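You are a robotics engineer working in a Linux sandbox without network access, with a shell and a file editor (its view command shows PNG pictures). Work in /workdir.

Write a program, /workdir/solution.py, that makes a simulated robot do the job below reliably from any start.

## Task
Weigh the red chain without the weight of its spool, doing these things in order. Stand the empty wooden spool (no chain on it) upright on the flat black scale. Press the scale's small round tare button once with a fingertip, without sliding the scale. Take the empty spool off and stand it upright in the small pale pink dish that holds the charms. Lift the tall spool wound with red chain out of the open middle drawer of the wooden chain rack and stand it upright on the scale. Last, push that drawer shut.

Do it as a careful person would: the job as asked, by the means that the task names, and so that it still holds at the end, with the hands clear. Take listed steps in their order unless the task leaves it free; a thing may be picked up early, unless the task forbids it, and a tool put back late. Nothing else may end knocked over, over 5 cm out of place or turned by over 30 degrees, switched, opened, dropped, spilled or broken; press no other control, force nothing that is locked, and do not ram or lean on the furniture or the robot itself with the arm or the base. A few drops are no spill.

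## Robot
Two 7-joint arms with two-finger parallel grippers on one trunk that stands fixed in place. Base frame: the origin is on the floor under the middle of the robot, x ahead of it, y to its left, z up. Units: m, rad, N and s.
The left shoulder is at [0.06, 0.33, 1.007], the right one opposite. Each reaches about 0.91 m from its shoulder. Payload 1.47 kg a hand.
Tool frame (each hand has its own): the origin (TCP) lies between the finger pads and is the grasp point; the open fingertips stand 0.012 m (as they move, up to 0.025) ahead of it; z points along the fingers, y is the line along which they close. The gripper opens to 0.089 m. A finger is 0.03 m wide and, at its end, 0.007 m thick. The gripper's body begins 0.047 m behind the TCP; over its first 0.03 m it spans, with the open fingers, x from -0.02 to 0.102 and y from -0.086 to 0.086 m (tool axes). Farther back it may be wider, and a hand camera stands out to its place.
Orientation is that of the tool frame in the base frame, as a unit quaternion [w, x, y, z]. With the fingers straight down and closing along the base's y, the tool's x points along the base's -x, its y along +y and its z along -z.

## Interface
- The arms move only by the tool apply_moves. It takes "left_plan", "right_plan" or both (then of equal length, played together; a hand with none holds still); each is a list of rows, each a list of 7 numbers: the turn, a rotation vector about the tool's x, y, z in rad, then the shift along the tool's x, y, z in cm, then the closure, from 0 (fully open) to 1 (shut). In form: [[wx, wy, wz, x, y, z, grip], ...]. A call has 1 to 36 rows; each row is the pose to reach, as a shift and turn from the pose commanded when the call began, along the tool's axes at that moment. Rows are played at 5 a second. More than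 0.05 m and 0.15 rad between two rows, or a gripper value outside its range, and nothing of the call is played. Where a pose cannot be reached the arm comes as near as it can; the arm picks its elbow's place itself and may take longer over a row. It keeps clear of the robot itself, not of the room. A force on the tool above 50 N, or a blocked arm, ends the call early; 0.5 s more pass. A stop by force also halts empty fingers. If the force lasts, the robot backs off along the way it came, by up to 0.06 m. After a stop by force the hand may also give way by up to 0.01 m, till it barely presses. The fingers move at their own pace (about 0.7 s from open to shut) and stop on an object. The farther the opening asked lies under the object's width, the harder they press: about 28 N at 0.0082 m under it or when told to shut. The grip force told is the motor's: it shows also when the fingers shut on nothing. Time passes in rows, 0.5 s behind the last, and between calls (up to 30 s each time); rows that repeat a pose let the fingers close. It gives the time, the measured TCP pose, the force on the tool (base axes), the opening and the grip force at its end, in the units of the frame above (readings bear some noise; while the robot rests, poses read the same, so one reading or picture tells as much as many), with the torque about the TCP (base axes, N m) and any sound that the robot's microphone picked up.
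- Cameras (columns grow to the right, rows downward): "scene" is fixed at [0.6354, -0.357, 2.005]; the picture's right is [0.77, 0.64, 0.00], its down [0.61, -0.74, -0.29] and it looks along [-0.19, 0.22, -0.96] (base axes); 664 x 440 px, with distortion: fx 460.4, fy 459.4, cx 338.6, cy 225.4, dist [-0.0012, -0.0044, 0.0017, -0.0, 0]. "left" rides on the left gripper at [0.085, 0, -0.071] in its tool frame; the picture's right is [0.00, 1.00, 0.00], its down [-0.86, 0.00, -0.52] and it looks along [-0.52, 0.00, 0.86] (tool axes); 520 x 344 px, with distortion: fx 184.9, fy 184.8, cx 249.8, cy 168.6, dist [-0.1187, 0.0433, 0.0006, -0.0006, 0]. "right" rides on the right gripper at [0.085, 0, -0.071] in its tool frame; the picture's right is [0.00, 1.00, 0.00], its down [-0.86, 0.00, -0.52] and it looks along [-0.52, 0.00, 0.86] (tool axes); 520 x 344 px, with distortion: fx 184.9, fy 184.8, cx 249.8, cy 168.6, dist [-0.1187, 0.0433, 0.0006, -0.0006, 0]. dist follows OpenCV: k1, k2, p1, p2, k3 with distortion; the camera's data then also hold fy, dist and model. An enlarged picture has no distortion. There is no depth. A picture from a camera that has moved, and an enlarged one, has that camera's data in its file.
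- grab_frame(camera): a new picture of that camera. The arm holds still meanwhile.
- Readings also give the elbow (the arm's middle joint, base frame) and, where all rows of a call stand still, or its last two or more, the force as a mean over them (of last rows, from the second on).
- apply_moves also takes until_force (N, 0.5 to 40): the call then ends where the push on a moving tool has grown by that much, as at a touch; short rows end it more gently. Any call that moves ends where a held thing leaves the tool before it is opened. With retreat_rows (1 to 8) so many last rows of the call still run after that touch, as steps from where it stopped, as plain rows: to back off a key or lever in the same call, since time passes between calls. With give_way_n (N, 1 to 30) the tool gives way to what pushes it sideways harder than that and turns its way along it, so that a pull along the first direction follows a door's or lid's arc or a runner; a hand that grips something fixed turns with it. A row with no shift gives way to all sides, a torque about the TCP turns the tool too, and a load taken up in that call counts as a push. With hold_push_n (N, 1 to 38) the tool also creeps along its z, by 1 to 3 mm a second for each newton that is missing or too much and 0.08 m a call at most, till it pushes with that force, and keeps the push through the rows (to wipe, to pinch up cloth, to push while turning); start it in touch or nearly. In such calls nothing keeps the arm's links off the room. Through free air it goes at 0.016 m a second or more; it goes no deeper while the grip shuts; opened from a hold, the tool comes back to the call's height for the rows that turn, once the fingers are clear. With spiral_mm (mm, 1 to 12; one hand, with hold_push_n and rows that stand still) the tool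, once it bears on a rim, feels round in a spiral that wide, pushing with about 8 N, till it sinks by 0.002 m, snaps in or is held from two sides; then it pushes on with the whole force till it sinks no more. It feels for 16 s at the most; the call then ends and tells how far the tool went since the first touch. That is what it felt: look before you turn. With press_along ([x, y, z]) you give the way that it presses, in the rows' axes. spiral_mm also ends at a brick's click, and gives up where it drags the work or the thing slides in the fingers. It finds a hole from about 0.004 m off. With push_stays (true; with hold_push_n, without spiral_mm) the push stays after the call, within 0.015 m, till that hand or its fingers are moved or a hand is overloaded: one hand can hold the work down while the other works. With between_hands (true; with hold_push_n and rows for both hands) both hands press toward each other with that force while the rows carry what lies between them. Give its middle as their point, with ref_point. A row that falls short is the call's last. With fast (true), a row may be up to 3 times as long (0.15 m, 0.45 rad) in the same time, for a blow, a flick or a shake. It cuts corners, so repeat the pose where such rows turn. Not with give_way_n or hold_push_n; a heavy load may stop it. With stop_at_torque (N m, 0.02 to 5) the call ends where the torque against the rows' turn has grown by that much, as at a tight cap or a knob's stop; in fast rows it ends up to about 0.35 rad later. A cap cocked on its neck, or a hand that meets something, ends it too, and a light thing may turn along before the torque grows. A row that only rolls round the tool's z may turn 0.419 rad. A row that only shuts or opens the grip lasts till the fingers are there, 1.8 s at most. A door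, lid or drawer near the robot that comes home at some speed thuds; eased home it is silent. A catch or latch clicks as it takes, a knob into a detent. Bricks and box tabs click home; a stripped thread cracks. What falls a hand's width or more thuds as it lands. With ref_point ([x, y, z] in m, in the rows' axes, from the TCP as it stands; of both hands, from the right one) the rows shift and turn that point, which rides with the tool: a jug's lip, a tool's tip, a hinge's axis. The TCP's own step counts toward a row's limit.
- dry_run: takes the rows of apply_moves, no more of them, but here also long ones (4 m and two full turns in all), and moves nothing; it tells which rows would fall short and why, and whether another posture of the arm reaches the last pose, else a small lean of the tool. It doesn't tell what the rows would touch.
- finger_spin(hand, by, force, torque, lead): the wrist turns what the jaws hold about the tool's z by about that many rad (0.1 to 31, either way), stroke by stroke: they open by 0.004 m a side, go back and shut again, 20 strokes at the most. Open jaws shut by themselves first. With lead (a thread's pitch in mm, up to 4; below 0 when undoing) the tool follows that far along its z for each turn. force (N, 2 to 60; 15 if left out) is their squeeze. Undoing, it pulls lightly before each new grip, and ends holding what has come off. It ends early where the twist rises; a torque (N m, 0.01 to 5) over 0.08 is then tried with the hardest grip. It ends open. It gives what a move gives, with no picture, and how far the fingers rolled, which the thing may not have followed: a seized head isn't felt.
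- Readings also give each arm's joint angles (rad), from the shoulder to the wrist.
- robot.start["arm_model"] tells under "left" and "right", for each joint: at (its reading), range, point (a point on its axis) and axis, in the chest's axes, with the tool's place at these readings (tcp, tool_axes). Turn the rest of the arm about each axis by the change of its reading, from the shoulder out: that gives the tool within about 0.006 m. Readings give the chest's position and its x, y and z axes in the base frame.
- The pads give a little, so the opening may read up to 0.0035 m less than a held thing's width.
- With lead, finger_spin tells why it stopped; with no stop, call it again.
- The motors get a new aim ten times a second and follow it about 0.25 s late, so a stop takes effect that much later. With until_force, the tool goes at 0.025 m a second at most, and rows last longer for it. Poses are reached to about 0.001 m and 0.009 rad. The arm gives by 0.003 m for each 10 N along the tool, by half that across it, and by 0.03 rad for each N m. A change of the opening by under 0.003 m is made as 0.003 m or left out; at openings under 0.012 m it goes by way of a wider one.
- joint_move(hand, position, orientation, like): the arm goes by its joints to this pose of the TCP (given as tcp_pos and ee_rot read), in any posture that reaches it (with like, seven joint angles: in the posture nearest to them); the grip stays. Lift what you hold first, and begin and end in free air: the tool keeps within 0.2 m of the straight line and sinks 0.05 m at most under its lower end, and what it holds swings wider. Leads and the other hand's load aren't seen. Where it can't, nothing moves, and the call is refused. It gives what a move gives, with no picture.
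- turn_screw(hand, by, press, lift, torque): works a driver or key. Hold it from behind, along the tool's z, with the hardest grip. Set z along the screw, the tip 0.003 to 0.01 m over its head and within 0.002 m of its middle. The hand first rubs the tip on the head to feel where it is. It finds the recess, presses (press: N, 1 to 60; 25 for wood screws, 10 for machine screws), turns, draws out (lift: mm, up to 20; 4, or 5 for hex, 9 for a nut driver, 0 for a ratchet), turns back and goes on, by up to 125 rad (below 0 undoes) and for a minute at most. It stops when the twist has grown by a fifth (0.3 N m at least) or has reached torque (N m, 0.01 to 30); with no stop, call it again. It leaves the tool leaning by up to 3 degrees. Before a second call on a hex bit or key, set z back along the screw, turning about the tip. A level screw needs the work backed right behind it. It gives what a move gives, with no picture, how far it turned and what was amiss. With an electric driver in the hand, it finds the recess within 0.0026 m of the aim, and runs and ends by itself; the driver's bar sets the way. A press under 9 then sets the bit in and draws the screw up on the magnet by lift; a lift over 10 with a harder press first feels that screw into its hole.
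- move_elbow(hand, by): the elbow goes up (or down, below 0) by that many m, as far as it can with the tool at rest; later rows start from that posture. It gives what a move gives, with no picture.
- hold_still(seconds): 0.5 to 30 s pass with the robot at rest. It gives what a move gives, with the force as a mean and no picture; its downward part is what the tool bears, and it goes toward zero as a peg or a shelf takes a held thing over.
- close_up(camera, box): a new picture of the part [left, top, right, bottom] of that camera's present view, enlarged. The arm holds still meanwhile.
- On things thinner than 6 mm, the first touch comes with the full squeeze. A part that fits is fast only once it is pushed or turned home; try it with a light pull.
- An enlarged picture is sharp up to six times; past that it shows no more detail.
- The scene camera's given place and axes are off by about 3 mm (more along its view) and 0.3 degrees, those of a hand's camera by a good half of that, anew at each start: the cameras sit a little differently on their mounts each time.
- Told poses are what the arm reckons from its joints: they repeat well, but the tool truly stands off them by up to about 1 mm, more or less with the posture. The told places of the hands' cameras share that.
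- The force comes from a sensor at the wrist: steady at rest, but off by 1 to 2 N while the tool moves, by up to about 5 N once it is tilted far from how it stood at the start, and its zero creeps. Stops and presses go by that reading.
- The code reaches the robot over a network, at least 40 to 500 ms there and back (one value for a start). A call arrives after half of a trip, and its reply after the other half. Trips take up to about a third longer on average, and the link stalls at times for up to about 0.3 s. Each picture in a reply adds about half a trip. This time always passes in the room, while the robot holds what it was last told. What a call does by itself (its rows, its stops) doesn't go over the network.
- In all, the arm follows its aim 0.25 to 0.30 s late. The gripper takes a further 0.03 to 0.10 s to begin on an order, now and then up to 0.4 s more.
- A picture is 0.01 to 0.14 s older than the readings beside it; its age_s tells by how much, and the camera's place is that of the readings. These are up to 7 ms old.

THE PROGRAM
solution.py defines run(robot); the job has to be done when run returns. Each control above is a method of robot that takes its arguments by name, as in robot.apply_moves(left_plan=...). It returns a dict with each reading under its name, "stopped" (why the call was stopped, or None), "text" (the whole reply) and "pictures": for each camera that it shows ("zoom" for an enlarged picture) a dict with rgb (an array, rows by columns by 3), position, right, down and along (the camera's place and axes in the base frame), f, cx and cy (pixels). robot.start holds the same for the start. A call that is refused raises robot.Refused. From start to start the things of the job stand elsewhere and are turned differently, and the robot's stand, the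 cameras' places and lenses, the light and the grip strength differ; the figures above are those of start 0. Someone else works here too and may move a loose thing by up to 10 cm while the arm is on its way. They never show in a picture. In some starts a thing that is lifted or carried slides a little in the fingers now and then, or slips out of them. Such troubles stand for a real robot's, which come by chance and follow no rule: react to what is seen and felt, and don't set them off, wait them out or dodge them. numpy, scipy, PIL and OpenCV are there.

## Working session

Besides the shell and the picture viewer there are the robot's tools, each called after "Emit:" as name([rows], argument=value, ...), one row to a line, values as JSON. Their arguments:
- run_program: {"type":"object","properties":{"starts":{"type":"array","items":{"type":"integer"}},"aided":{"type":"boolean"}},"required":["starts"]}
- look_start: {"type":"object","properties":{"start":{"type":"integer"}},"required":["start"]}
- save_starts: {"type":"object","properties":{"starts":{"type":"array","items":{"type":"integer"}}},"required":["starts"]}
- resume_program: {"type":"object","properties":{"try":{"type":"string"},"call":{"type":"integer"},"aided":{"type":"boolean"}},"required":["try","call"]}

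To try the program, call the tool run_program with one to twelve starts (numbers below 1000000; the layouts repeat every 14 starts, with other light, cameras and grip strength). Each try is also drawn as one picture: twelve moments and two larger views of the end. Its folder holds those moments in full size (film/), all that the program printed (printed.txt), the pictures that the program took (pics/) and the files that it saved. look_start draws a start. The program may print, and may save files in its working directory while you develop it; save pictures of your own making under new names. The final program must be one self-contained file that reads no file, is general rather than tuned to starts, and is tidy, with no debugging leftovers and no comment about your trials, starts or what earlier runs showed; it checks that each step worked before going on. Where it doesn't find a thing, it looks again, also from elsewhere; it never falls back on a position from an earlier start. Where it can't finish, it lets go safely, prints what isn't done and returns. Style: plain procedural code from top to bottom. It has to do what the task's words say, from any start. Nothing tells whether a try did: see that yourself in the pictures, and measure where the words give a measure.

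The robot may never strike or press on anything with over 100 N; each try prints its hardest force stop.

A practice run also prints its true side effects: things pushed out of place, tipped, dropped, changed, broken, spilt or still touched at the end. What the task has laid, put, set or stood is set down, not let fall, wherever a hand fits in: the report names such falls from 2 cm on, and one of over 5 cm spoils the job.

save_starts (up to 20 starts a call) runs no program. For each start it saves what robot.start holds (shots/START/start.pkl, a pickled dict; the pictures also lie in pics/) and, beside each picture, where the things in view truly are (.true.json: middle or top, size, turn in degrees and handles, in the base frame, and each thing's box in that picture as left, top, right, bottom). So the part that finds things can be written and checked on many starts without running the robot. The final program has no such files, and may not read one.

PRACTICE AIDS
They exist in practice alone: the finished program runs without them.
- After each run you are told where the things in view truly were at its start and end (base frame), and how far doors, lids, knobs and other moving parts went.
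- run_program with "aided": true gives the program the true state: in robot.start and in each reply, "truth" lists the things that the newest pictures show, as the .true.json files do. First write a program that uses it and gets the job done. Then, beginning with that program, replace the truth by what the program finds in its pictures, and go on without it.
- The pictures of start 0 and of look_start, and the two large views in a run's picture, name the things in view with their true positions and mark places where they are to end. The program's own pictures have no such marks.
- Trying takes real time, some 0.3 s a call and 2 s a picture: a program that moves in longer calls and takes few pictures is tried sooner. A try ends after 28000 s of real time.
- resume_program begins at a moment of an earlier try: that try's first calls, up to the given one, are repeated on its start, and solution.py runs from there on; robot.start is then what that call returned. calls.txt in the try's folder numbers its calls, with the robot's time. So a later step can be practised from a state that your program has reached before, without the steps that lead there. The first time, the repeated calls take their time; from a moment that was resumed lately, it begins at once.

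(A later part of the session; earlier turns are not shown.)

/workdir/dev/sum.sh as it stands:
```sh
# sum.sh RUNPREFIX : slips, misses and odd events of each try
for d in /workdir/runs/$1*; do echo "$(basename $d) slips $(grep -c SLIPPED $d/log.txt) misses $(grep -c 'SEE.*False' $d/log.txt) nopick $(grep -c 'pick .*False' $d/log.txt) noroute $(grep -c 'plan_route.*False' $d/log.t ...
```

Emit:
run_program(starts=[200,212,213,214,215,216,217,218,219,220,221,222])

```text
start 200: the program ran to its end; ended at 220 s after 96 calls; force stops 0; side effects: none; picture: runs/023_start200/film.png
truly, at the start (base frame, m): empty spool middle [0.712, -0.081, 0.962], turned -15.0 degrees; bench scale pan top [0.6, 0.328, 0.958], turned -132.0 degrees; bench scale tare button middle [0.486, 0.356, 0.959], slid to -0.0 (shut 0.0, open 0.002); charm dish top [0.637, 0.053, 0.944], turned 133.0 degrees; red enamel chain spool middle [0.385, 0.529, 1.109], turned -45.0 degrees; middle chain drawer middle [0.326, 0.552, 1.106], slid to 0.125 (shut 0.0, open 0.125); bench scale middle [0.587, 0.34, 0.949], turned -132.0 degrees; red enamel chain middle [0.343, 0.477, 1.125]; blue enamel chain middle [0.356, 0.463, 1.124]; rainbow enamel chain middle [0.329, 0.491, 1.127]; green bead chain middle [0.37, 0.449, 1.123]; pink bead chain middle [0.384, 0.435, 1.124]; gold paperclip chain middle [0.314, 0.506, 1.127]; turquoise bead chain middle [0.398, 0.422, 1.125]; green enamel chain middle [0.301, 0.519, 1.126]; garnet bead chain middle [0.412, 0.407, 1.124]
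truly, at the end (base frame, m): empty spool middle [0.637, 0.053, 0.968], turned 1.0 degrees; bench scale pan top [0.6, 0.328, 0.958], turned -132.0 degrees; bench scale tare button middle [0.486, 0.356, 0.959], slid to -0.0 (shut 0.0, open 0.002); charm dish top [0.637, 0.053, 0.944], turned 133.0 degrees; red enamel chain spool middle [0.6, 0.328, 0.987], turned -50.0 degrees; middle chain drawer middle [0.415, 0.64, 1.106], slid to -0.0 (shut 0.0, open 0.125); bench scale middle [0.587, 0.34, 0.949], turned -132.0 degrees; gold heart chain middle [0.412, 0.633, 1.244]; gold disc chain middle [0.425, 0.62, 1.248]; long oval chain middle [0.438, 0.607, 1.245]; gold twist chain middle [0.398, 0.648, 1.246]; chunky paperclip chain middle [0.454, 0.592, 1.248]; green enamel chain middle [0.39, 0.607, 1.126]; double paperclip chain middle [0.383, 0.662, 1.246]; rainbow enamel chain middle [0.417, 0.58, 1.127]; gold figaro chain middle [0.376, 0.621, 1.125]
truly, parts that move: bench scale tare button slides from 0 (shut) to 2 (open) mm: -0 at the start, -0 to -0 on the way, -0 at the end; middle chain drawer slides from 0 (shut) to 125 (open) mm: 125 at the start, -0 to 125 on the way, -0 at the end
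Done.

start 212: the program ran to its end; ended at 228 s after 97 calls; force stops 0; side effects: none; picture: runs/023_start212/film.png
truly, at the start (base frame, m): empty spool middle [0.59, -0.421, 0.962], turned -18.0 degrees; bench scale pan top [0.715, -0.158, 0.958], turned 10.0 degrees; bench scale tare button middle [0.787, -0.251, 0.959], slid to -0.0 (shut 0.0, open 0.002); charm dish top [0.732, -0.433, 0.944], turned -27.0 degrees; red enamel chain spool middle [0.696, 0.102, 1.109], turned -90.0 degrees; middle chain drawer middle [0.671, 0.159, 1.106], slid to 0.125 (shut 0.0, open 0.125); bench scale middle [0.718, -0.176, 0.949], turned 10.0 degrees; green bead chain middle [0.629, 0.055, 1.123]; blue enamel chain middle [0.629, 0.075, 1.124]; red enamel chain middle [0.63, 0.095, 1.125]; rainbow enamel chain middle [0.63, 0.115, 1.127]; green enamel chain middle [0.63, 0.154, 1.126]; gold figaro chain middle [0.63, 0.173, 1.125]; gold rolo chain middle [0.629, 0.193, 1.124]; gold wheat chain middle [0.63, 0.215, 1.127]; gold ring chain middle [0.63, 0.254, 1.125]
truly, at the end (base frame, m): empty spool middle [0.732, -0.434, 0.968], turned 87.0 degrees; bench scale pan top [0.715, -0.158, 0.958], turned 10.0 degrees; bench scale tare button middle [0.787, -0.251, 0.959], slid to -0.0 (shut 0.0, open 0.002); charm dish top [0.732, -0.433, 0.944], turned -27.0 degrees; red enamel chain spool middle [0.687, -0.162, 0.987], turned -129.0 degrees; middle chain drawer middle [0.796, 0.159, 1.106], slid to -0.0 (shut 0.0, open 0.125); bench scale middle [0.718, -0.176, 0.949], turned 10.0 degrees
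truly, parts that move: bench scale tare button slides from 0 (shut) to 2 (open) mm: -0 at the start, -0 to -0 on the way, -0 at the end; middle chain drawer slides from 0 (shut) to 125 (open) mm: 125 at the start, -0 to 125 on the way, -0 at the end; bottom chain drawer slides from 0 (shut) to 125 (open) mm: 0 at the start, 0 to 0 on the way, 0 at the end
Done.

start 213: the program ran to its end; ended at 208 s after 93 calls; force stops 0; side effects: none; picture: runs/023_start213/film.png
truly, at the start (base frame, m): empty spool middle [0.497, -0.336, 0.962], turned -172.0 degrees; bench scale pan top [0.594, 0.042, 0.958], turned 81.0 degrees; bench scale tare button middle [0.706, 0.079, 0.959], slid to -0.0 (shut 0.0, open 0.002); charm dish top [0.857, -0.156, 0.944], turned 33.0 degrees; red enamel chain spool middle [0.596, 0.352, 1.109], turned -90.0 degrees; middle chain drawer middle [0.571, 0.409, 1.106], slid to 0.125 (shut 0.0, open 0.125); bench scale middle [0.612, 0.039, 0.949], turned 81.0 degrees; green bead chain middle [0.529, 0.305, 1.123]; blue enamel chain middle [0.529, 0.325, 1.124]; red enamel chain middle [0.53, 0.345, 1.125]; rainbow enamel chain middle [0.53, 0.365, 1.127]; green enamel chain middle [0.53, 0.404, 1.126]; gold figaro chain middle [0.53, 0.423, 1.125]; gold rolo chain middle [0.53, 0.443, 1.124]; pink bead chain spool middle [0.63, 0.297, 1.102], turned -90.0 degrees; gold wheat chain middle [0.53, 0.465, 1.127]
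truly, at the end (base frame, m): empty spool middle [0.859, -0.156, 0.968], turned -153.0 degrees; bench scale pan top [0.594, 0.042, 0.958], turned 81.0 degrees; bench scale tare button middle [0.706, 0.079, 0.959], slid to -0.0 (shut 0.0, open 0.002); charm dish top [0.857, -0.156, 0.944], turned 33.0 degrees; red enamel chain spool middle [0.596, 0.042, 0.987], turned -119.0 degrees; middle chain drawer middle [0.696, 0.409, 1.106], slid to -0.0 (shut 0.0, open 0.125); bench scale middle [0.612, 0.039, 0.949], turned 81.0 degrees; gold heart chain middle [0.689, 0.406, 1.244]; long oval chain middle [0.689, 0.368, 1.245]; chunky paperclip chain middle [0.69, 0.347, 1.248]; silver oval chain middle [0.633, 0.382, 0.997]
truly, parts that move: bench scale tare button slides from 0 (shut) to 2 (open) mm: -0 at the start, -0 to -0 on the way, -0 at the end; middle chain drawer slides from 0 (shut) to 125 (open) mm: 125 at the start, -0 to 125 on the way, -0 at the end
Done.

start 214: the program ran to its end; ended at 207 s after 100 calls; force stops 0; side effects: none; picture: runs/023_start214/film.png
truly, at the start (base frame, m): empty spool middle [0.712, -0.081, 0.962], turned -15.0 degrees; bench scale pan top [0.6, 0.328, 0.958], turned -132.0 degrees; bench scale tare button middle [0.486, 0.356, 0.959], slid to -0.0 (shut 0.0, open 0.002); charm dish top [0.637, 0.053, 0.944], turned 133.0 degrees; red enamel chain spool middle [0.385, 0.529, 1.109], turned -45.0 degrees; middle chain drawer middle [0.326, 0.552, 1.106], slid to 0.125 (shut 0.0, open 0.125); bench scale middle [0.587, 0.34, 0.949], turned -132.0 degrees; turquoise bead chain middle [0.398, 0.422, 1.125]; garnet bead chain middle [0.412, 0.407, 1.124]; pink bead chain middle [0.384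, 0.435, 1.124]; green bead chain middle [0.37, 0.449, 1.123]; blue enamel chain middle [0.356, 0.463, 1.124]; red enamel chain middle [0.343, 0.477, 1.125]; rainbow enamel chain middle [0.329, 0.491, 1.127]; gold paperclip chain middle [0.314, 0.506, 1.127]; green enamel chain middle [0.301, 0.519, 1.126]
truly, at the end (base frame, m): empty spool middle [0.638, 0.054, 0.968], turned 41.0 degrees; bench scale pan top [0.6, 0.328, 0.958], turned -132.0 degrees; bench scale tare button middle [0.486, 0.356, 0.959], slid to -0.0 (shut 0.0, open 0.002); charm dish top [0.637, 0.053, 0.944], turned 133.0 degrees; red enamel chain spool middle [0.6, 0.327, 0.987], turned -51.0 degrees; middle chain drawer middle [0.415, 0.64, 1.106], slid to -0.0 (shut 0.0, open 0.125); bench scale middle [0.587, 0.34, 0.949], turned -132.0 degrees; gold heart chain middle [0.412, 0.633, 1.244]; gold disc chain middle [0.425, 0.62, 1.248]; long oval chain middle [0.438, 0.607, 1.245]; gold twist chain middle [0.398, 0.648, 1.246]; chunky paperclip chain middle [0.454, 0.592, 1.248]; green enamel chain middle [0.39, 0.607, 1.126]; rainbow enamel chain middle [0.417, 0.58, 1.127]; gold figaro chain middle [0.376, 0.621, 1.125]; pearl chain middle [0.468, 0.578, 1.247]
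truly, parts that move: bench scale tare button slides from 0 (shut) to 2 (open) mm: -0 at the start, -0 to -0 on the way, -0 at the end; middle chain drawer slides from 0 (shut) to 125 (open) mm: 125 at the start, -0 to 125 on the way, -0 at the end
Done.

start 215: the program ran to its end; ended at 217 s after 112 calls; force stops 0; side effects: none; picture: runs/023_start215/film.png
truly, at the start (base frame, m): empty spool middle [0.499, -0.332, 0.962], turned 133.0 degrees; bench scale pan top [0.765, -0.054, 0.958], turned -36.0 degrees; bench scale tare button middle [0.747, -0.17, 0.959], slid to -0.0 (shut 0.0, open 0.002); charm dish top [0.804, -0.286, 0.944], turned -26.0 degrees; red enamel chain spool middle [0.596, 0.252, 1.109], turned -90.0 degrees; middle chain drawer middle [0.571, 0.309, 1.106], slid to 0.125 (shut 0.0, open 0.125); bench scale middle [0.754, -0.068, 0.949], turned -36.0 degrees; green bead chain middle [0.529, 0.205, 1.123]; blue enamel chain middle [0.529, 0.225, 1.124]; red enamel chain middle [0.53, 0.245, 1.125]; rainbow enamel chain middle [0.53, 0.265, 1.127]; green enamel chain middle [0.53, 0.304, 1.126]; gold figaro chain middle [0.53, 0.323, 1.125]; gold rolo chain middle [0.53, 0.343, 1.124]; gold wheat chain middle [0.53, 0.365, 1.127]; pink bead chain spool middle [0.63, 0.197, 1.102], turned -90.0 degrees
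truly, at the end (base frame, m): empty spool middle [0.804, -0.284, 0.968], turned 99.0 degrees; bench scale pan top [0.765, -0.054, 0.958], turned -36.0 degrees; bench scale tare button middle [0.747, -0.17, 0.959], slid to -0.0 (shut 0.0, open 0.002); charm dish top [0.804, -0.286, 0.944], turned -26.0 degrees; red enamel chain spool middle [0.74, -0.054, 0.987], turned -100.0 degrees; middle chain drawer middle [0.696, 0.309, 1.106], slid to 0.0 (shut 0.0, open 0.125); bench scale middle [0.754, -0.068, 0.949], turned -36.0 degrees; posy of silk roses middle [0.613, 0.651, 1.121], turned -90.0 degrees; white glass pot middle [0.597, 0.65, 1.072], turned -90.0 degrees
truly, parts that move: bench scale tare button slides from 0 (shut) to 2 (open) mm: -0 at the start, -0 to -0 on the way, -0 at the end; middle chain drawer slides from 0 (shut) to 125 (open) mm: 125 at the start, -0 to 125 on the way, 0 at the end; bottom chain drawer slides from 0 (shut) to 125 (open) mm: 0 at the start, 0 to 0 on the way, 0 at the end; top chain drawer slides from 0 (shut) to 125 (open) mm: 0 at the start, 0 to 0 on the way, 0 at the end
Done.

start 216: the program ran to its end; ended at 196 s after 95 calls; force stops 0; side effects: none; picture: runs/023_start216/film.png
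truly, at the start (base frame, m): empty spool middle [0.488, -0.265, 0.962], turned -140.0 degrees; bench scale pan top [0.782, 0.121, 0.958], turned -61.0 degrees; bench scale tare button middle [0.718, 0.022, 0.959], slid to -0.0 (shut 0.0, open 0.002); charm dish top [0.834, -0.125, 0.944], turned 99.0 degrees; red enamel chain spool middle [0.646, 0.402, 1.109], turned -90.0 degrees; middle chain drawer middle [0.621, 0.459, 1.106], slid to 0.125 (shut 0.0, open 0.125); bench scale middle [0.766, 0.112, 0.949], turned -61.0 degrees; green bead chain middle [0.579, 0.355, 1.123]; blue enamel chain middle [0.579, 0.375, 1.124]; red enamel chain middle [0.58, 0.395, 1.125]; rainbow enamel chain middle [0.58, 0.415, 1.127]
truly, at the end (base frame, m): empty spool middle [0.837, -0.123, 0.968], turned -107.0 degrees; bench scale pan top [0.782, 0.121, 0.958], turned -61.0 degrees; bench scale tare button middle [0.718, 0.022, 0.959], slid to -0.0 (shut 0.0, open 0.002); charm dish top [0.834, -0.125, 0.944], turned 99.0 degrees; red enamel chain spool middle [0.786, 0.118, 0.987], turned -107.0 degrees; middle chain drawer middle [0.746, 0.459, 1.106], slid to 0.0 (shut 0.0, open 0.125); bench scale middle [0.766, 0.112, 0.949], turned -61.0 degrees
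truly, parts that move: bench scale tare button slides from 0 (shut) to 2 (open) mm: -0 at the start, -0 to -0 on the way, -0 at the end; middle chain drawer slides from 0 (shut) to 125 (open) mm: 125 at the start, -0 to 125 on the way, 0 at the end; bottom chain drawer slides from 0 (shut) to 125 (open) mm: 0 at the start, 0 to 0 on the way, 0 at the end
Done.

start 217: the program ran to its end; ended at 196 s after 101 calls; force stops 0; side effects: none; picture: runs/023_start217/film.png
truly, at the start (base frame, m): empty spool middle [0.481, -0.198, 0.962], turned -154.0 degrees; bench scale pan top [0.783, 0.088, 0.958], turned -81.0 degrees; bench scale tare button middle [0.689, 0.017, 0.959], slid to -0.0 (shut 0.0, open 0.002); charm dish top [0.67, -0.17, 0.944], turned -115.0 degrees; red enamel chain spool middle [0.596, 0.352, 1.109], turned -90.0 degrees; middle chain drawer middle [0.571, 0.409, 1.106], slid to 0.125 (shut 0.0, open 0.125); bench scale middle [0.765, 0.085, 0.949], turned -81.0 degrees; garnet bead chain middle [0.529, 0.246, 1.124]; green bead chain middle [0.529, 0.305, 1.123]; blue enamel chain middle [0.529, 0.325, 1.124]; red enamel chain middle [0.53, 0.345, 1.125]; rainbow enamel chain middle [0.53, 0.365, 1.127]; gold paperclip chain middle [0.53, 0.385, 1.127]; green enamel chain middle [0.53, 0.404, 1.126]; gold figaro chain middle [0.53, 0.423, 1.125]; gold rolo chain middle [0.53, 0.443, 1.124]
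truly, at the end (base frame, m): empty spool middle [0.67, -0.168, 0.968], turned -64.0 degrees; bench scale pan top [0.783, 0.088, 0.958], turned -81.0 degrees; bench scale tare button middle [0.689, 0.017, 0.959], slid to -0.0 (shut 0.0, open 0.002); charm dish top [0.67, -0.17, 0.944], turned -115.0 degrees; red enamel chain spool middle [0.757, 0.088, 0.987], turned -91.0 degrees; middle chain drawer middle [0.696, 0.409, 1.106], slid to 0.0 (shut 0.0, open 0.125); bench scale middle [0.765, 0.085, 0.949], turned -81.0 degrees; double gold cable chain middle [0.687, 0.466, 1.232]; gold oval chain middle [0.688, 0.506, 1.239]; white marquise chain middle [0.689, 0.486, 1.245]; double paperclip chain middle [0.689, 0.447, 1.246]; two-tone chain middle [0.69, 0.526, 1.248]; gold twist chain middle [0.689, 0.426, 1.246]; gold heart chain middle [0.689, 0.406, 1.244]; gold rope chain middle [0.689, 0.567, 1.246]; gold disc chain middle [0.69, 0.387, 1.248]
truly, parts that move: bench scale tare button slides from 0 (shut) to 2 (open) mm: -0 at the start, -0 to -0 on the way, -0 at the end; middle chain drawer slides from 0 (shut) to 125 (open) mm: 125 at the start, -0 to 125 on the way, 0 at the end
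Done.

start 218: the program ran to its end; ended at 234 s after 101 calls; force stops 0; side effects: none; picture: runs/023_start218/film.png
truly, at the start (base frame, m): empty spool middle [0.754, 0.056, 0.962], turned -143.0 degrees; bench scale pan top [0.599, 0.388, 0.958], turned 49.0 degrees; bench scale tare button middle [0.714, 0.361, 0.959], slid to -0.0 (shut 0.0, open 0.002); charm dish top [0.862, 0.339, 0.944], turned 51.0 degrees; red enamel chain spool middle [0.42, 0.565, 1.109], turned -45.0 degrees; middle chain drawer middle [0.362, 0.587, 1.106], slid to 0.125 (shut 0.0, open 0.125); bench scale middle [0.613, 0.376, 0.949], turned 49.0 degrees; green bead chain middle [0.405, 0.484, 1.123]; blue enamel chain middle [0.392, 0.498, 1.124]; pink bead chain middle [0.42, 0.471, 1.124]; red enamel chain middle [0.378, 0.512, 1.125]; turquoise bead chain middle [0.433, 0.458, 1.125]; rainbow enamel chain middle [0.364, 0.527, 1.127]; gold paperclip chain middle [0.35, 0.541, 1.127]; green enamel chain middle [0.337, 0.554, 1.126]; gold figaro chain middle [0.323, 0.568, 1.125]
truly, at the end (base frame, m): empty spool middle [0.863, 0.341, 0.968], turned -76.0 degrees; bench scale pan top [0.599, 0.388, 0.958], turned 49.0 degrees; bench scale tare button middle [0.714, 0.361, 0.959], slid to -0.0 (shut 0.0, open 0.002); charm dish top [0.862, 0.339, 0.944], turned 51.0 degrees; red enamel chain spool middle [0.601, 0.387, 0.987], turned -44.0 degrees; middle chain drawer middle [0.45, 0.675, 1.106], slid to -0.0 (shut 0.0, open 0.125); bench scale middle [0.613, 0.376, 0.949], turned 49.0 degrees; gold heart chain middle [0.447, 0.668, 1.244]; gold disc chain middle [0.461, 0.656, 1.248]; long oval chain middle [0.474, 0.642, 1.245];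 gold twist chain middle [0.433, 0.683, 1.246]; chunky paperclip chain middle [0.49, 0.627, 1.248]; double paperclip chain middle [0.419, 0.697, 1.246]; blue enamel chain middle [0.48, 0.587, 1.124]; double gold cable chain middle [0.403, 0.71, 1.232]; green bead chain middle [0.494, 0.573, 1.123]
truly, parts that move: bench scale tare button slides from 0 (shut) to 2 (open) mm: -0 at the start, -0 to -0 on the way, -0 at the end; middle chain drawer slides from 0 (shut) to 125 (open) mm: 125 at the start, -0 to 125 on the way, -0 at the end
Done.

start 219: the program ran to its end; ended at 203 s after 103 calls; force stops 0; side effects: none; picture: runs/023_start219/film.png
truly, at the start (base frame, m): empty spool middle [0.654, -0.044, 0.962], turned 90.0 degrees; bench scale pan top [0.684, 0.313, 0.958], turned 19.0 degrees; bench scale tare button middle [0.77, 0.233, 0.959], slid to -0.0 (shut 0.0, open 0.002); charm dish top [0.814, -0.073, 0.944], turned 16.0 degrees; red enamel chain spool middle [0.385, 0.458, 1.109], turned -45.0 degrees; middle chain drawer middle [0.326, 0.481, 1.106], slid to 0.125 (shut 0.0, open 0.125); bench scale middle [0.69, 0.296, 0.949], turned 19.0 degrees; red enamel chain middle [0.343, 0.406, 1.125]; blue enamel chain middle [0.356, 0.392, 1.124]; rainbow enamel chain middle [0.329, 0.421, 1.127]; green bead chain middle [0.37, 0.378, 1.123]; pink bead chain middle [0.384, 0.365, 1.124]; gold paperclip chain middle [0.314, 0.435, 1.127]; turquoise bead chain middle [0.398, 0.352, 1.125]; green enamel chain middle [0.301, 0.448, 1.126]; garnet bead chain middle [0.412, 0.337, 1.124]
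truly, at the end (base frame, m): empty spool middle [0.818, -0.073, 0.968], turned 143.0 degrees; bench scale pan top [0.684, 0.313, 0.958], turned 19.0 degrees; bench scale tare button middle [0.77, 0.233, 0.959], slid to -0.0 (shut 0.0, open 0.002); charm dish top [0.814, -0.072, 0.944], turned 16.0 degrees; red enamel chain spool middle [0.683, 0.313, 0.987], turned -32.0 degrees; middle chain drawer middle [0.415, 0.569, 1.106], slid to -0.0 (shut 0.0, open 0.125); bench scale middle [0.69, 0.296, 0.949], turned 19.0 degrees; double paperclip chain middle [0.383, 0.591, 1.246]; double gold cable chain middle [0.368, 0.603, 1.232]; gold twist chain middle [0.398, 0.577, 1.246]; gold disc chain middle [0.425, 0.55, 1.248]; long oval chain middle [0.439, 0.536, 1.245]; two-tone chain middle [0.328, 0.648, 1.248]; chunky paperclip chain middle [0.455, 0.521, 1.248]; gold rope chain middle [0.298, 0.676, 1.246]; top chain drawer middle [0.44, 0.594, 1.23], slid to 0.0 (shut 0.0, open 0.125)
truly, parts that move: bench scale tare button slides from 0 (shut) to 2 (open) mm: -0 at the start, -0 to -0 on the way, -0 at the end; middle chain drawer slides from 0 (shut) to 125 (open) mm: 125 at the start, -0 to 125 on the way, -0 at the end; welder power key slides from 0 (shut) to 2 (open) mm: -0 at the start, -0 to -0 on the way, -0 at the end; top chain drawer slides from 0 (shut) to 125 (open) mm: 0 at the start, 0 to 0 on the way, 0 at the end
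Done.

start 220: the program ran to its end; ended at 255 s after 124 calls; force stops 0; side effects: none; picture: runs/023_start220/film.png
truly, at the start (base frame, m): empty spool middle [0.791, 0.048, 0.962], turned -65.0 degrees; bench scale pan top [0.667, 0.33, 0.958], turned -126.0 degrees; bench scale tare button middle [0.551, 0.346, 0.959], slid to -0.0 (shut 0.0, open 0.002); charm dish top [0.714, -0.031, 0.944], turned 75.0 degrees; red enamel chain spool middle [0.42, 0.494, 1.109], turned -45.0 degrees; middle chain drawer middle [0.362, 0.516, 1.106], slid to 0.125 (shut 0.0, open 0.125); bench scale middle [0.653, 0.34, 0.949], turned -126.0 degrees; gold paperclip chain middle [0.35, 0.471, 1.127]; blue enamel chain middle [0.392, 0.428, 1.124]; green bead chain middle [0.405, 0.414, 1.123]; green enamel chain middle [0.337, 0.484, 1.126]; pink bead chain middle [0.42, 0.4, 1.124]; gold figaro chain middle [0.323, 0.497, 1.125]; gold rolo chain middle [0.309, 0.511, 1.124]; gold wheat chain middle [0.293, 0.527, 1.127]; gold cable chain middle [0.28, 0.54, 1.126]
truly, at the end (base frame, m): empty spool middle [0.713, -0.026, 0.968], turned -92.0 degrees; bench scale pan top [0.667, 0.33, 0.958], turned -126.0 degrees; bench scale tare button middle [0.551, 0.346, 0.959], slid to -0.0 (shut 0.0, open 0.002); charm dish top [0.714, -0.031, 0.944], turned 75.0 degrees; red enamel chain spool middle [0.667, 0.33, 0.987], turned -30.0 degrees; middle chain drawer middle [0.45, 0.605, 1.106], slid to -0.0 (shut 0.0, open 0.125); bench scale middle [0.653, 0.34, 0.949], turned -126.0 degrees; double gold cable chain middle [0.403, 0.639, 1.232]; double paperclip chain middle [0.419, 0.627, 1.246]; gold twist chain middle [0.433, 0.612, 1.246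]; gold heart chain middle [0.447, 0.598, 1.244]; gold rolo chain middle [0.397, 0.599, 1.124]; gold wheat chain middle [0.382, 0.615, 1.127]; gold figaro chain middle [0.411, 0.585, 1.125]; gold disc chain middle [0.461, 0.585, 1.248]; green enamel chain middle [0.425, 0.572, 1.126]
truly, parts that move: bench scale tare button slides from 0 (shut) to 2 (open) mm: -0 at the start, -0 to -0 on the way, -0 at the end; middle chain drawer slides from 0 (shut) to 125 (open) mm: 125 at the start, -0 to 125 on the way, -0 at the end
Done.

start 221: the program ran to its end; ended at 195 s after 100 calls; force stops 0; side effects: none; picture: runs/023_start221/film.png
truly, at the start (base frame, m): empty spool middle [0.44, -0.47, 0.962], turned 60.0 degrees; bench scale pan top [0.604, -0.192, 0.958], turned 87.0 degrees; bench scale tare button middle [0.71, -0.142, 0.959], slid to -0.0 (shut 0.0, open 0.002); charm dish top [0.734, -0.43, 0.944], turned 159.0 degrees; red enamel chain spool middle [0.546, 0.102, 1.109], turned -90.0 degrees; middle chain drawer middle [0.521, 0.159, 1.106], slid to 0.125 (shut 0.0, open 0.125); bench scale middle [0.622, -0.193, 0.949], turned 87.0 degrees; green bead chain middle [0.479, 0.055, 1.123]; blue enamel chain middle [0.479, 0.075, 1.124]; red enamel chain middle [0.48, 0.095, 1.125]; rainbow enamel chain middle [0.48, 0.115, 1.127]; green enamel chain middle [0.48, 0.154, 1.126]; gold figaro chain middle [0.48, 0.173, 1.125]; gold rolo chain middle [0.479, 0.193, 1.124]; gold wheat chain middle [0.48, 0.215, 1.127]; gold cable chain middle [0.48, 0.233, 1.126]
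truly, at the end (base frame, m): empty spool middle [0.734, -0.431, 0.968], turned 67.0 degrees; bench scale pan top [0.604, -0.192, 0.958], turned 87.0 degrees; bench scale tare button middle [0.71, -0.142, 0.959], slid to -0.0 (shut 0.0, open 0.002); charm dish top [0.734, -0.43, 0.944], turned 159.0 degrees; red enamel chain spool middle [0.605, -0.191, 0.987], turned -76.0 degrees; middle chain drawer middle [0.646, 0.159, 1.106], slid to 0.0 (shut 0.0, open 0.125); bench scale middle [0.622, -0.193, 0.949], turned 87.0 degrees; posy of silk roses middle [0.563, 0.501, 1.121], turned -90.0 degrees; white glass pot middle [0.547, 0.5, 1.072], turned -90.0 degrees; double gold curb chain middle [0.605, 0.314, 1.128]; bunch of artificial tulips middle [0.675, 0.476, 1.208], turned -90.0 degrees; gold ring chain middle [0.605, 0.253, 1.125]; gold oval chain middle [0.638, 0.256, 1.239]; pine riser box middle [0.625, 0.493, 0.984], turned -90.0 degrees; cream vase middle [0.693, 0.503, 1.127], turned -70.0 degrees; white marquise chain middle [0.639, 0.236, 1.245]
truly, parts that move: bench scale tare button slides from 0 (shut) to 2 (open) mm: -0 at the start, -0 to -0 on the way, -0 at the end; middle chain drawer slides from 0 (shut) to 125 (open) mm: 125 at the start, -0 to 125 on the way, 0 at the end
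Done.

start 222: the program ran to its end; ended at 234 s after 119 calls; force stops 0; side effects: none; picture: runs/023_start222/film.png
truly, at the start (base frame, m): empty spool middle [0.461, -0.319, 0.962], turned -114.0 degrees; bench scale pan top [0.79, -0.086, 0.958], turned 177.0 degrees; bench scale tare button middle [0.741, 0.021, 0.959], slid to -0.0 (shut 0.0, open 0.002); charm dish top [0.449, -0.21, 0.944], turned -63.0 degrees; red enamel chain spool middle [0.596, 0.352, 1.109], turned -90.0 degrees; middle chain drawer middle [0.571, 0.409, 1.106], slid to 0.125 (shut 0.0, open 0.125); bench scale middle [0.791, -0.068, 0.949], turned 177.0 degrees; green bead chain middle [0.529, 0.305, 1.123]; blue enamel chain middle [0.529, 0.325, 1.124]; red enamel chain middle [0.53, 0.345, 1.125]; rainbow enamel chain middle [0.53, 0.365, 1.127]; charm dish middle [0.449, -0.21, 0.952], turned -63.0 degrees; green enamel chain middle [0.53, 0.404, 1.126]; gold figaro chain middle [0.53, 0.423, 1.125]; pink bead chain spool middle [0.63, 0.297, 1.102], turned -90.0 degrees; gold rolo chain middle [0.53, 0.443, 1.124]
truly, at the end (base frame, m): empty spool middle [0.451, -0.212, 0.968], turned -105.0 degrees; bench scale pan top [0.79, -0.086, 0.958], turned 177.0 degrees; bench scale tare button middle [0.741, 0.021, 0.959], slid to -0.0 (shut 0.0, open 0.002); charm dish top [0.449, -0.21, 0.944], turned -63.0 degrees; red enamel chain spool middle [0.791, -0.087, 0.987], turned -91.0 degrees; middle chain drawer middle [0.696, 0.409, 1.106], slid to -0.0 (shut 0.0, open 0.125); bench scale middle [0.791, -0.068, 0.949], turned 177.0 degrees; double gold cable chain middle [0.687, 0.466, 1.232]; double paperclip chain middle [0.689, 0.447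, 1.246]; two-tone chain middle [0.69, 0.526, 1.248]; gold rope chain middle [0.689, 0.567, 1.246]; long oval chain middle [0.689, 0.368, 1.245]; posy of silk roses middle [0.614, 0.751, 1.121], turned -90.0 degrees; chunky paperclip chain middle [0.69, 0.347, 1.248]; charm dish middle [0.449, -0.21, 0.952], turned -63.0 degrees
truly, parts that move: bench scale tare button slides from 0 (shut) to 2 (open) mm: -0 at the start, -0 to -0 on the way, -0 at the end; middle chain drawer slides from 0 (shut) to 125 (open) mm: 125 at the start, -0 to 125 on the way, -0 at the end; bottom chain drawer slides from 0 (shut) to 125 (open) mm: 0 at the start, 0 to 0 on the way, 0 at the end
Done.
```

```bash
cd /workdir && sh dev/sum.sh 023; echo; echo "all slips in whole runs:"; for d in runs/00[5-9]_* runs/01[0-9]_* runs/02[23]_*; do [ -f $d/log.txt ] && grep -q SLIPPED $d/log.txt && echo "$(basename $d) $(grep -m1 SLIPPED $d/log.txt | cut -c1-70) after: $(grep -B30 -m1 SLIPPED $d/log.txt | grep plan_grip | tail -1 | cut -c12-45)"; done; ls -d runs/* | sed 's/_.*//' | uniq -c | tr '\n' ' '
```

```text
023_start200 slips 0 misses 0 nopick 0 noroute 0 clicks 2 thud 0 moved 0  Done.
023_start212 slips 0 misses 0 nopick 0 noroute 0 clicks 2 thud 0 moved 0  Done.
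023_start213 slips 0 misses 0 nopick 0 noroute 0 clicks 2 thud 0 moved 0  Done.
023_start214 slips 0 misses 0 nopick 0 noroute 0 clicks 2 thud 0 moved 0  Done.
023_start215 slips 0 misses 0 nopick 1 noroute 0 clicks 2 thud 0 moved 1  Done.
023_start216 slips 0 misses 0 nopick 0 noroute 0 clicks 2 thud 0 moved 0  Done.
023_start217 slips 0 misses 0 nopick 0 noroute 0 clicks 2 thud 0 moved 0  Done.
023_start218 slips 0 misses 0 nopick 0 noroute 0 clicks 2 thud 0 moved 0  Done.
023_start219 slips 0 misses 0 nopick 0 noroute 0 clicks 2 thud 0 moved 0  Done.
023_start220 slips 0 misses 2 nopick 0 noroute 0 clicks 2 thud 0 moved 1  Done.
023_start221 slips 0 misses 0 nopick 0 noroute 0 clicks 2 thud 0 moved 0  Done.
023_start222 slips 0 misses 0 nopick 0 noroute 0 clicks 2 thud 0 moved 0  Done.

all slips in whole runs:
015_start25  19   45.6 SLIPPED [ 0.558 -0.399  1.026 -0.449  0.299] stopped in row after: plan_grip ['empty', 'scale'] ('rig
017_start20  20   46.3 SLIPPED [ 0.569 -0.198  1.034 -0.882  0.538] stopped in row after: plan_grip ['empty', 'scale'] ('lef
017_start35  16   33.6 SLIPPED [ 0.482 -0.199  1.03  -1.687  0.698] stopped in row after: plan_grip ['empty', 'scale'] ('lef
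017_start41  74  141.0 SLIPPED [ 0.642  0.068  1.209 -0.04   0.578] stopped in row after: plan_grip ['red', 'scale'] ('left'
019_start101  22   37.1 SLIPPED [ 0.616 -0.227  1.035 -1.092  0.701] stopped in row after: plan_grip ['empty', 'scale'] ('lef
      1 runs/002       1 runs/003       7 runs/004       1 runs/005       1 runs/006       4 runs/007      10 runs/008       1 runs/009       1 runs/010       3 runs/014       3 runs/015      12 runs/016       6 runs/017      10 runs/018      12 runs/019      12 runs/020      12 runs/021      12 runs/022      12 runs/023 
```

```bash
cd /workdir && for s in 215 220; do grep -v '      fit' runs/023_start$s/log.txt | grep -B6 -A6 -E 'False$|SEE.*False|shift ([2-9][0-9]|[0-9]{3})' | grep -v 'plan_route' | cut -c1-150 | head -34; echo; done
```

```text
 18   26.7 plan_grip ['empty', 'scale'] ('right', array([ 0.499, -0.331,  0.982,  0.783,  0.524]), 0.048, np.float64(1.71)) 0.8s
 19   31.0    move r 7 [ 0.499 -0.33   1.004  0.781  0.524] miss 1.1 F [-0.3  0.3 -0.5] w 0.0481   
 20   33.4    move r 9 [ 0.499 -0.331  0.982  0.782  0.523] miss 0.5 F [ 0.1  0.4 -0.3] w 0.0481   
 23   38.7    move r 8 [ 0.477 -0.352  1.042  0.788  0.523] miss 1.5 F [ 0.2  0.3 -0.5] w 0.0484   
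 23   38.7 pick ['empty', 'scale'] False 42.9s
 23   38.7 plan_grip ['empty', 'scale'] ('right', array([ 0.499, -0.331,  0.982,  0.783,  0.524]), 0.048, np.float64(1.71)) 0.8s
 25   38.7 SEE right empty True pics 11-12 [ 0.54  -0.297  0.961  0.     0.   ] shift 54  
 25   38.7 plan_grip ['empty', 'scale'] ('right', array([ 0.541, -0.296,  0.982,  0.593,  0.524]), 0.048, np.float64(1.57)) 0.7s
 26   42.8    move r 4 [ 0.516 -0.313  1.042  0.593  0.523] miss 0.5 F [ 0.1  0.2 -0.5] w 0.0484   
 28   42.8 SEE right empty True pics 13-14 [ 0.541 -0.296  0.961  0.     0.   ] shift 1  
 28   42.8 plan_grip ['empty', 'scale'] ('right', array([ 0.541, -0.296,  0.982,  0.595,  0.524]), 0.048, np.float64(1.52)) 2.3s
 29   47.3    move r 7 [ 0.541 -0.296  1.004  0.593  0.523] miss 0.8 F [ 0.2  0.1 -0.3] w 0.0484   

  7   10.6    move r 12 [ 0.286 -0.48   1.253 -1.856  0.085] miss 1.1 F [-0.2  0.1 -0.2] w 0.0887   
  8   13.8    move r 12 [ 0.28  -0.485  1.248 -0.612  0.182] miss 2.5 F [-0.1 -0.2  0.1] w 0.0887   
 10   19.2    move l 11 [ 0.203  0.284  1.344 -1.931  0.2  ] miss 1.1 F [ 0.6 -0.7 -0.4] w 0.0481   
 11   23.0    move l 11 [ 0.514  0.135  1.286 -0.714  0.453] miss 3.6 F [ 1.2 -1.2  0.1] w 0.0481   
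 12   26.0    move l 11 [ 0.755  0.059  1.041 -0.374  0.52 ] miss 2.1 F [ 1.1 -1.4 -0.1] w 0.0481   
 19   26.0 SEE left empty False pics 6-12 [0.782 0.047 0.961 0.    0.   ] shift 0  
 26   26.0 SEE scene empty False pics 13-19 [0.782 0.047 0.961 0.    0.   ] shift 0  
 27   40.9    move l 20 [0.281 0.484 1.244 0.614 0.433] miss 4.5 F [-0.3  0.4  0.3] w 0.0481   
 31   40.9 SEE scene empty True pics 20-23 [0.746 0.133 0.961 0.    0.   ] shift 92  
 31   40.9 plan_grip ['empty', 'scale'] ('left', array([ 0.747,  0.132,  0.982, -0.28 ,  0.524]), 0.048, np.float64(1.43)) 0.6s
 32   50.0    move l 19 [ 0.718  0.142  1.041 -0.28   0.523] miss 1.9 F [ 1.  -0.9  0.3] w 0.0481   
 34   50.0 SEE left empty True pics 24-25 [0.753 0.138 0.961 0.    0.   ] shift 9  
 34   50.0 plan_grip ['empty', 'scale'] ('left', array([ 0.754,  0.138,  0.982, -0.27 ,  0.524]), 0.048, np.float64(1.04)) 0.6s
```

Emit:
save_starts(starts=[1000,1001,1002,1003,1004,1005,1006,1007,1008,1009,1010,1011,1012,1013,1014,1015,1016,1017,1018,1019])

```text
shots/1000: start.pkl, pics/000_scene.true.json, pics/000_right.true.json, pics/000_left.true.json
shots/1001: start.pkl, pics/000_scene.true.json, pics/000_right.true.json, pics/000_left.true.json
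shots/1002: start.pkl, pics/000_scene.true.json, pics/000_right.true.json, pics/000_left.true.json
shots/1003: start.pkl, pics/000_scene.true.json, pics/000_right.true.json, pics/000_left.true.json
shots/1004: start.pkl, pics/000_scene.true.json, pics/000_right.true.json, pics/000_left.true.json
shots/1005: start.pkl, pics/000_scene.true.json, pics/000_right.true.json, pics/000_left.true.json
shots/1006: start.pkl, pics/000_scene.true.json, pics/000_right.true.json, pics/000_left.true.json
shots/1007: start.pkl, pics/000_scene.true.json, pics/000_right.true.json, pics/000_left.true.json
shots/1008: start.pkl, pics/000_scene.true.json, pics/000_right.true.json, pics/000_left.true.json
shots/1009: start.pkl, pics/000_scene.true.json, pics/000_right.true.json, pics/000_left.true.json
shots/1010: start.pkl, pics/000_scene.true.json, pics/000_right.true.json, pics/000_left.true.json
shots/1011: start.pkl, pics/000_scene.true.json, pics/000_right.true.json, pics/000_left.true.json
shots/1012: start.pkl, pics/000_scene.true.json, pics/000_right.true.json, pics/000_left.true.json
shots/1013: start.pkl, pics/000_scene.true.json, pics/000_right.true.json, pics/000_left.true.json
shots/1014: start.pkl, pics/000_scene.true.json, pics/000_right.true.json, pics/000_left.true.json
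shots/1015: start.pkl, pics/000_scene.true.json, pics/000_right.true.json, pics/000_left.true.json
shots/1016: start.pkl, pics/000_scene.true.json, pics/000_right.true.json, pics/000_left.true.json
shots/1017: start.pkl, pics/000_scene.true.json, pics/000_right.true.json, pics/000_left.true.json
shots/1018: start.pkl, pics/000_scene.true.json, pics/000_right.true.json, pics/000_left.true.json
shots/1019: start.pkl, pics/000_scene.true.json, pics/000_right.true.json, pics/000_left.true.json
```

Emit:
save_starts(starts=[1020,1021,1022,1023,1024,1025,1026,1027,1028,1029,1030,1031,1032,1033,1034,1035,1036,1037,1038,1039])

```text
shots/1020: start.pkl, pics/000_scene.true.json, pics/000_right.true.json, pics/000_left.true.json
shots/1021: start.pkl, pics/000_scene.true.json, pics/000_right.true.json, pics/000_left.true.json
shots/1022: start.pkl, pics/000_scene.true.json, pics/000_right.true.json, pics/000_left.true.json
shots/1023: start.pkl, pics/000_scene.true.json, pics/000_right.true.json, pics/000_left.true.json
shots/1024: start.pkl, pics/000_scene.true.json, pics/000_right.true.json, pics/000_left.true.json
shots/1025: start.pkl, pics/000_scene.true.json, pics/000_right.true.json, pics/000_left.true.json
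shots/1026: start.pkl, pics/000_scene.true.json, pics/000_right.true.json, pics/000_left.true.json
shots/1027: start.pkl, pics/000_scene.true.json, pics/000_right.true.json, pics/000_left.true.json
shots/1028: start.pkl, pics/000_scene.true.json, pics/000_right.true.json, pics/000_left.true.json
shots/1029: start.pkl, pics/000_scene.true.json, pics/000_right.true.json, pics/000_left.true.json
shots/1030: start.pkl, pics/000_scene.true.json, pics/000_right.true.json, pics/000_left.true.json
shots/1031: start.pkl, pics/000_scene.true.json, pics/000_right.true.json, pics/000_left.true.json
shots/1032: start.pkl, pics/000_scene.true.json, pics/000_right.true.json, pics/000_left.true.json
shots/1033: start.pkl, pics/000_scene.true.json, pics/000_right.true.json, pics/000_left.true.json
shots/1034: start.pkl, pics/000_scene.true.json, pics/000_right.true.json, pics/000_left.true.json
shots/1035: start.pkl, pics/000_scene.true.json, pics/000_right.true.json, pics/000_left.true.json
shots/1036: start.pkl, pics/000_scene.true.json, pics/000_right.true.json, pics/000_left.true.json
shots/1037: start.pkl, pics/000_scene.true.json, pics/000_right.true.json, pics/000_left.true.json
shots/1038: start.pkl, pics/000_scene.true.json, pics/000_right.true.json, pics/000_left.true.json
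shots/1039: start.pkl, pics/000_scene.true.json, pics/000_right.true.json, pics/000_left.true.json
```

Emit:
save_starts(starts=[1040,1041,1042,1043,1044,1045,1046,1047,1048,1049,1050,1051,1052,1053,1054,1055,1056,1057,1058,1059])

```text
shots/1040: start.pkl, pics/000_scene.true.json, pics/000_right.true.json, pics/000_left.true.json
shots/1041: start.pkl, pics/000_scene.true.json, pics/000_right.true.json, pics/000_left.true.json
shots/1042: start.pkl, pics/000_scene.true.json, pics/000_right.true.json, pics/000_left.true.json
shots/1043: start.pkl, pics/000_scene.true.json, pics/000_right.true.json, pics/000_left.true.json
shots/1044: start.pkl, pics/000_scene.true.json, pics/000_right.true.json, pics/000_left.true.json
shots/1045: start.pkl, pics/000_scene.true.json, pics/000_right.true.json, pics/000_left.true.json
shots/1046: start.pkl, pics/000_scene.true.json, pics/000_right.true.json, pics/000_left.true.json
shots/1047: start.pkl, pics/000_scene.true.json, pics/000_right.true.json, pics/000_left.true.json
shots/1048: start.pkl, pics/000_scene.true.json, pics/000_right.true.json, pics/000_left.true.json
shots/1049: start.pkl, pics/000_scene.true.json, pics/000_right.true.json, pics/000_left.true.json
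shots/1050: start.pkl, pics/000_scene.true.json, pics/000_right.true.json, pics/000_left.true.json
shots/1051: start.pkl, pics/000_scene.true.json, pics/000_right.true.json, pics/000_left.true.json
shots/1052: start.pkl, pics/000_scene.true.json, pics/000_right.true.json, pics/000_left.true.json
shots/1053: start.pkl, pics/000_scene.true.json, pics/000_right.true.json, pics/000_left.true.json
shots/1054: start.pkl, pics/000_scene.true.json, pics/000_right.true.json, pics/000_left.true.json
shots/1055: start.pkl, pics/000_scene.true.json, pics/000_right.true.json, pics/000_left.true.json
shots/1056: start.pkl, pics/000_scene.true.json, pics/000_right.true.json, pics/000_left.true.json
shots/1057: start.pkl, pics/000_scene.true.json, pics/000_right.true.json, pics/000_left.true.json
shots/1058: start.pkl, pics/000_scene.true.json, pics/000_right.true.json, pics/000_left.true.json
shots/1059: start.pkl, pics/000_scene.true.json, pics/000_right.true.json, pics/000_left.true.json
```

Emit:
save_starts(starts=[1060,1061,1062,1063,1064,1065,1066,1067,1068,1069,1070,1071,1072,1073,1074,1075,1076,1077,1078,1079])

```text
shots/1060: start.pkl, pics/000_scene.true.json, pics/000_right.true.json, pics/000_left.true.json
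shots/1061: start.pkl, pics/000_scene.true.json, pics/000_right.true.json, pics/000_left.true.json
shots/1062: start.pkl, pics/000_scene.true.json, pics/000_right.true.json, pics/000_left.true.json
shots/1063: start.pkl, pics/000_scene.true.json, pics/000_right.true.json, pics/000_left.true.json
shots/1064: start.pkl, pics/000_scene.true.json, pics/000_right.true.json, pics/000_left.true.json
shots/1065: start.pkl, pics/000_scene.true.json, pics/000_right.true.json, pics/000_left.true.json
shots/1066: start.pkl, pics/000_scene.true.json, pics/000_right.true.json, pics/000_left.true.json
shots/1067: start.pkl, pics/000_scene.true.json, pics/000_right.true.json, pics/000_left.true.json
shots/1068: start.pkl, pics/000_scene.true.json, pics/000_right.true.json, pics/000_left.true.json
shots/1069: start.pkl, pics/000_scene.true.json, pics/000_right.true.json, pics/000_left.true.json
shots/1070: start.pkl, pics/000_scene.true.json, pics/000_right.true.json, pics/000_left.true.json
shots/1071: start.pkl, pics/000_scene.true.json, pics/000_right.true.json, pics/000_left.true.json
shots/1072: start.pkl, pics/000_scene.true.json, pics/000_right.true.json, pics/000_left.true.json
shots/1073: start.pkl, pics/000_scene.true.json, pics/000_right.true.json, pics/000_left.true.json
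shots/1074: start.pkl, pics/000_scene.true.json, pics/000_right.true.json, pics/000_left.true.json
shots/1075: start.pkl, pics/000_scene.true.json, pics/000_right.true.json, pics/000_left.true.json
shots/1076: start.pkl, pics/000_scene.true.json, pics/000_right.true.json, pics/000_left.true.json
shots/1077: start.pkl, pics/000_scene.true.json, pics/000_right.true.json, pics/000_left.true.json
shots/1078: start.pkl, pics/000_scene.true.json, pics/000_right.true.json, pics/000_left.true.json
shots/1079: start.pkl, pics/000_scene.true.json, pics/000_right.true.json, pics/000_left.true.json
```

Emit:
save_starts(starts=[1080,1081,1082,1083,1084,1085,1086,1087,1088,1089,1090,1091,1092,1093,1094,1095,1096,1097,1098,1099])

```text
shots/1080: start.pkl, pics/000_scene.true.json, pics/000_right.true.json, pics/000_left.true.json
shots/1081: start.pkl, pics/000_scene.true.json, pics/000_right.true.json, pics/000_left.true.json
shots/1082: start.pkl, pics/000_scene.true.json, pics/000_right.true.json, pics/000_left.true.json
shots/1083: start.pkl, pics/000_scene.true.json, pics/000_right.true.json, pics/000_left.true.json
shots/1084: start.pkl, pics/000_scene.true.json, pics/000_right.true.json, pics/000_left.true.json
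shots/1085: start.pkl, pics/000_scene.true.json, pics/000_right.true.json, pics/000_left.true.json
shots/1086: start.pkl, pics/000_scene.true.json, pics/000_right.true.json, pics/000_left.true.json
shots/1087: start.pkl, pics/000_scene.true.json, pics/000_right.true.json, pics/000_left.true.json
shots/1088: start.pkl, pics/000_scene.true.json, pics/000_right.true.json, pics/000_left.true.json
shots/1089: start.pkl, pics/000_scene.true.json, pics/000_right.true.json, pics/000_left.true.json
shots/1090: start.pkl, pics/000_scene.true.json, pics/000_right.true.json, pics/000_left.true.json
shots/1091: start.pkl, pics/000_scene.true.json, pics/000_right.true.json, pics/000_left.true.json
shots/1092: start.pkl, pics/000_scene.true.json, pics/000_right.true.json, pics/000_left.true.json
shots/1093: start.pkl, pics/000_scene.true.json, pics/000_right.true.json, pics/000_left.true.json
shots/1094: start.pkl, pics/000_scene.true.json, pics/000_right.true.json, pics/000_left.true.json
shots/1095: start.pkl, pics/000_scene.true.json, pics/000_right.true.json, pics/000_left.true.json
shots/1096: start.pkl, pics/000_scene.true.json, pics/000_right.true.json, pics/000_left.true.json
shots/1097: start.pkl, pics/000_scene.true.json, pics/000_right.true.json, pics/000_left.true.json
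shots/1098: start.pkl, pics/000_scene.true.json, pics/000_right.true.json, pics/000_left.true.json
shots/1099: start.pkl, pics/000_scene.true.json, pics/000_right.true.json, pics/000_left.true.json
```

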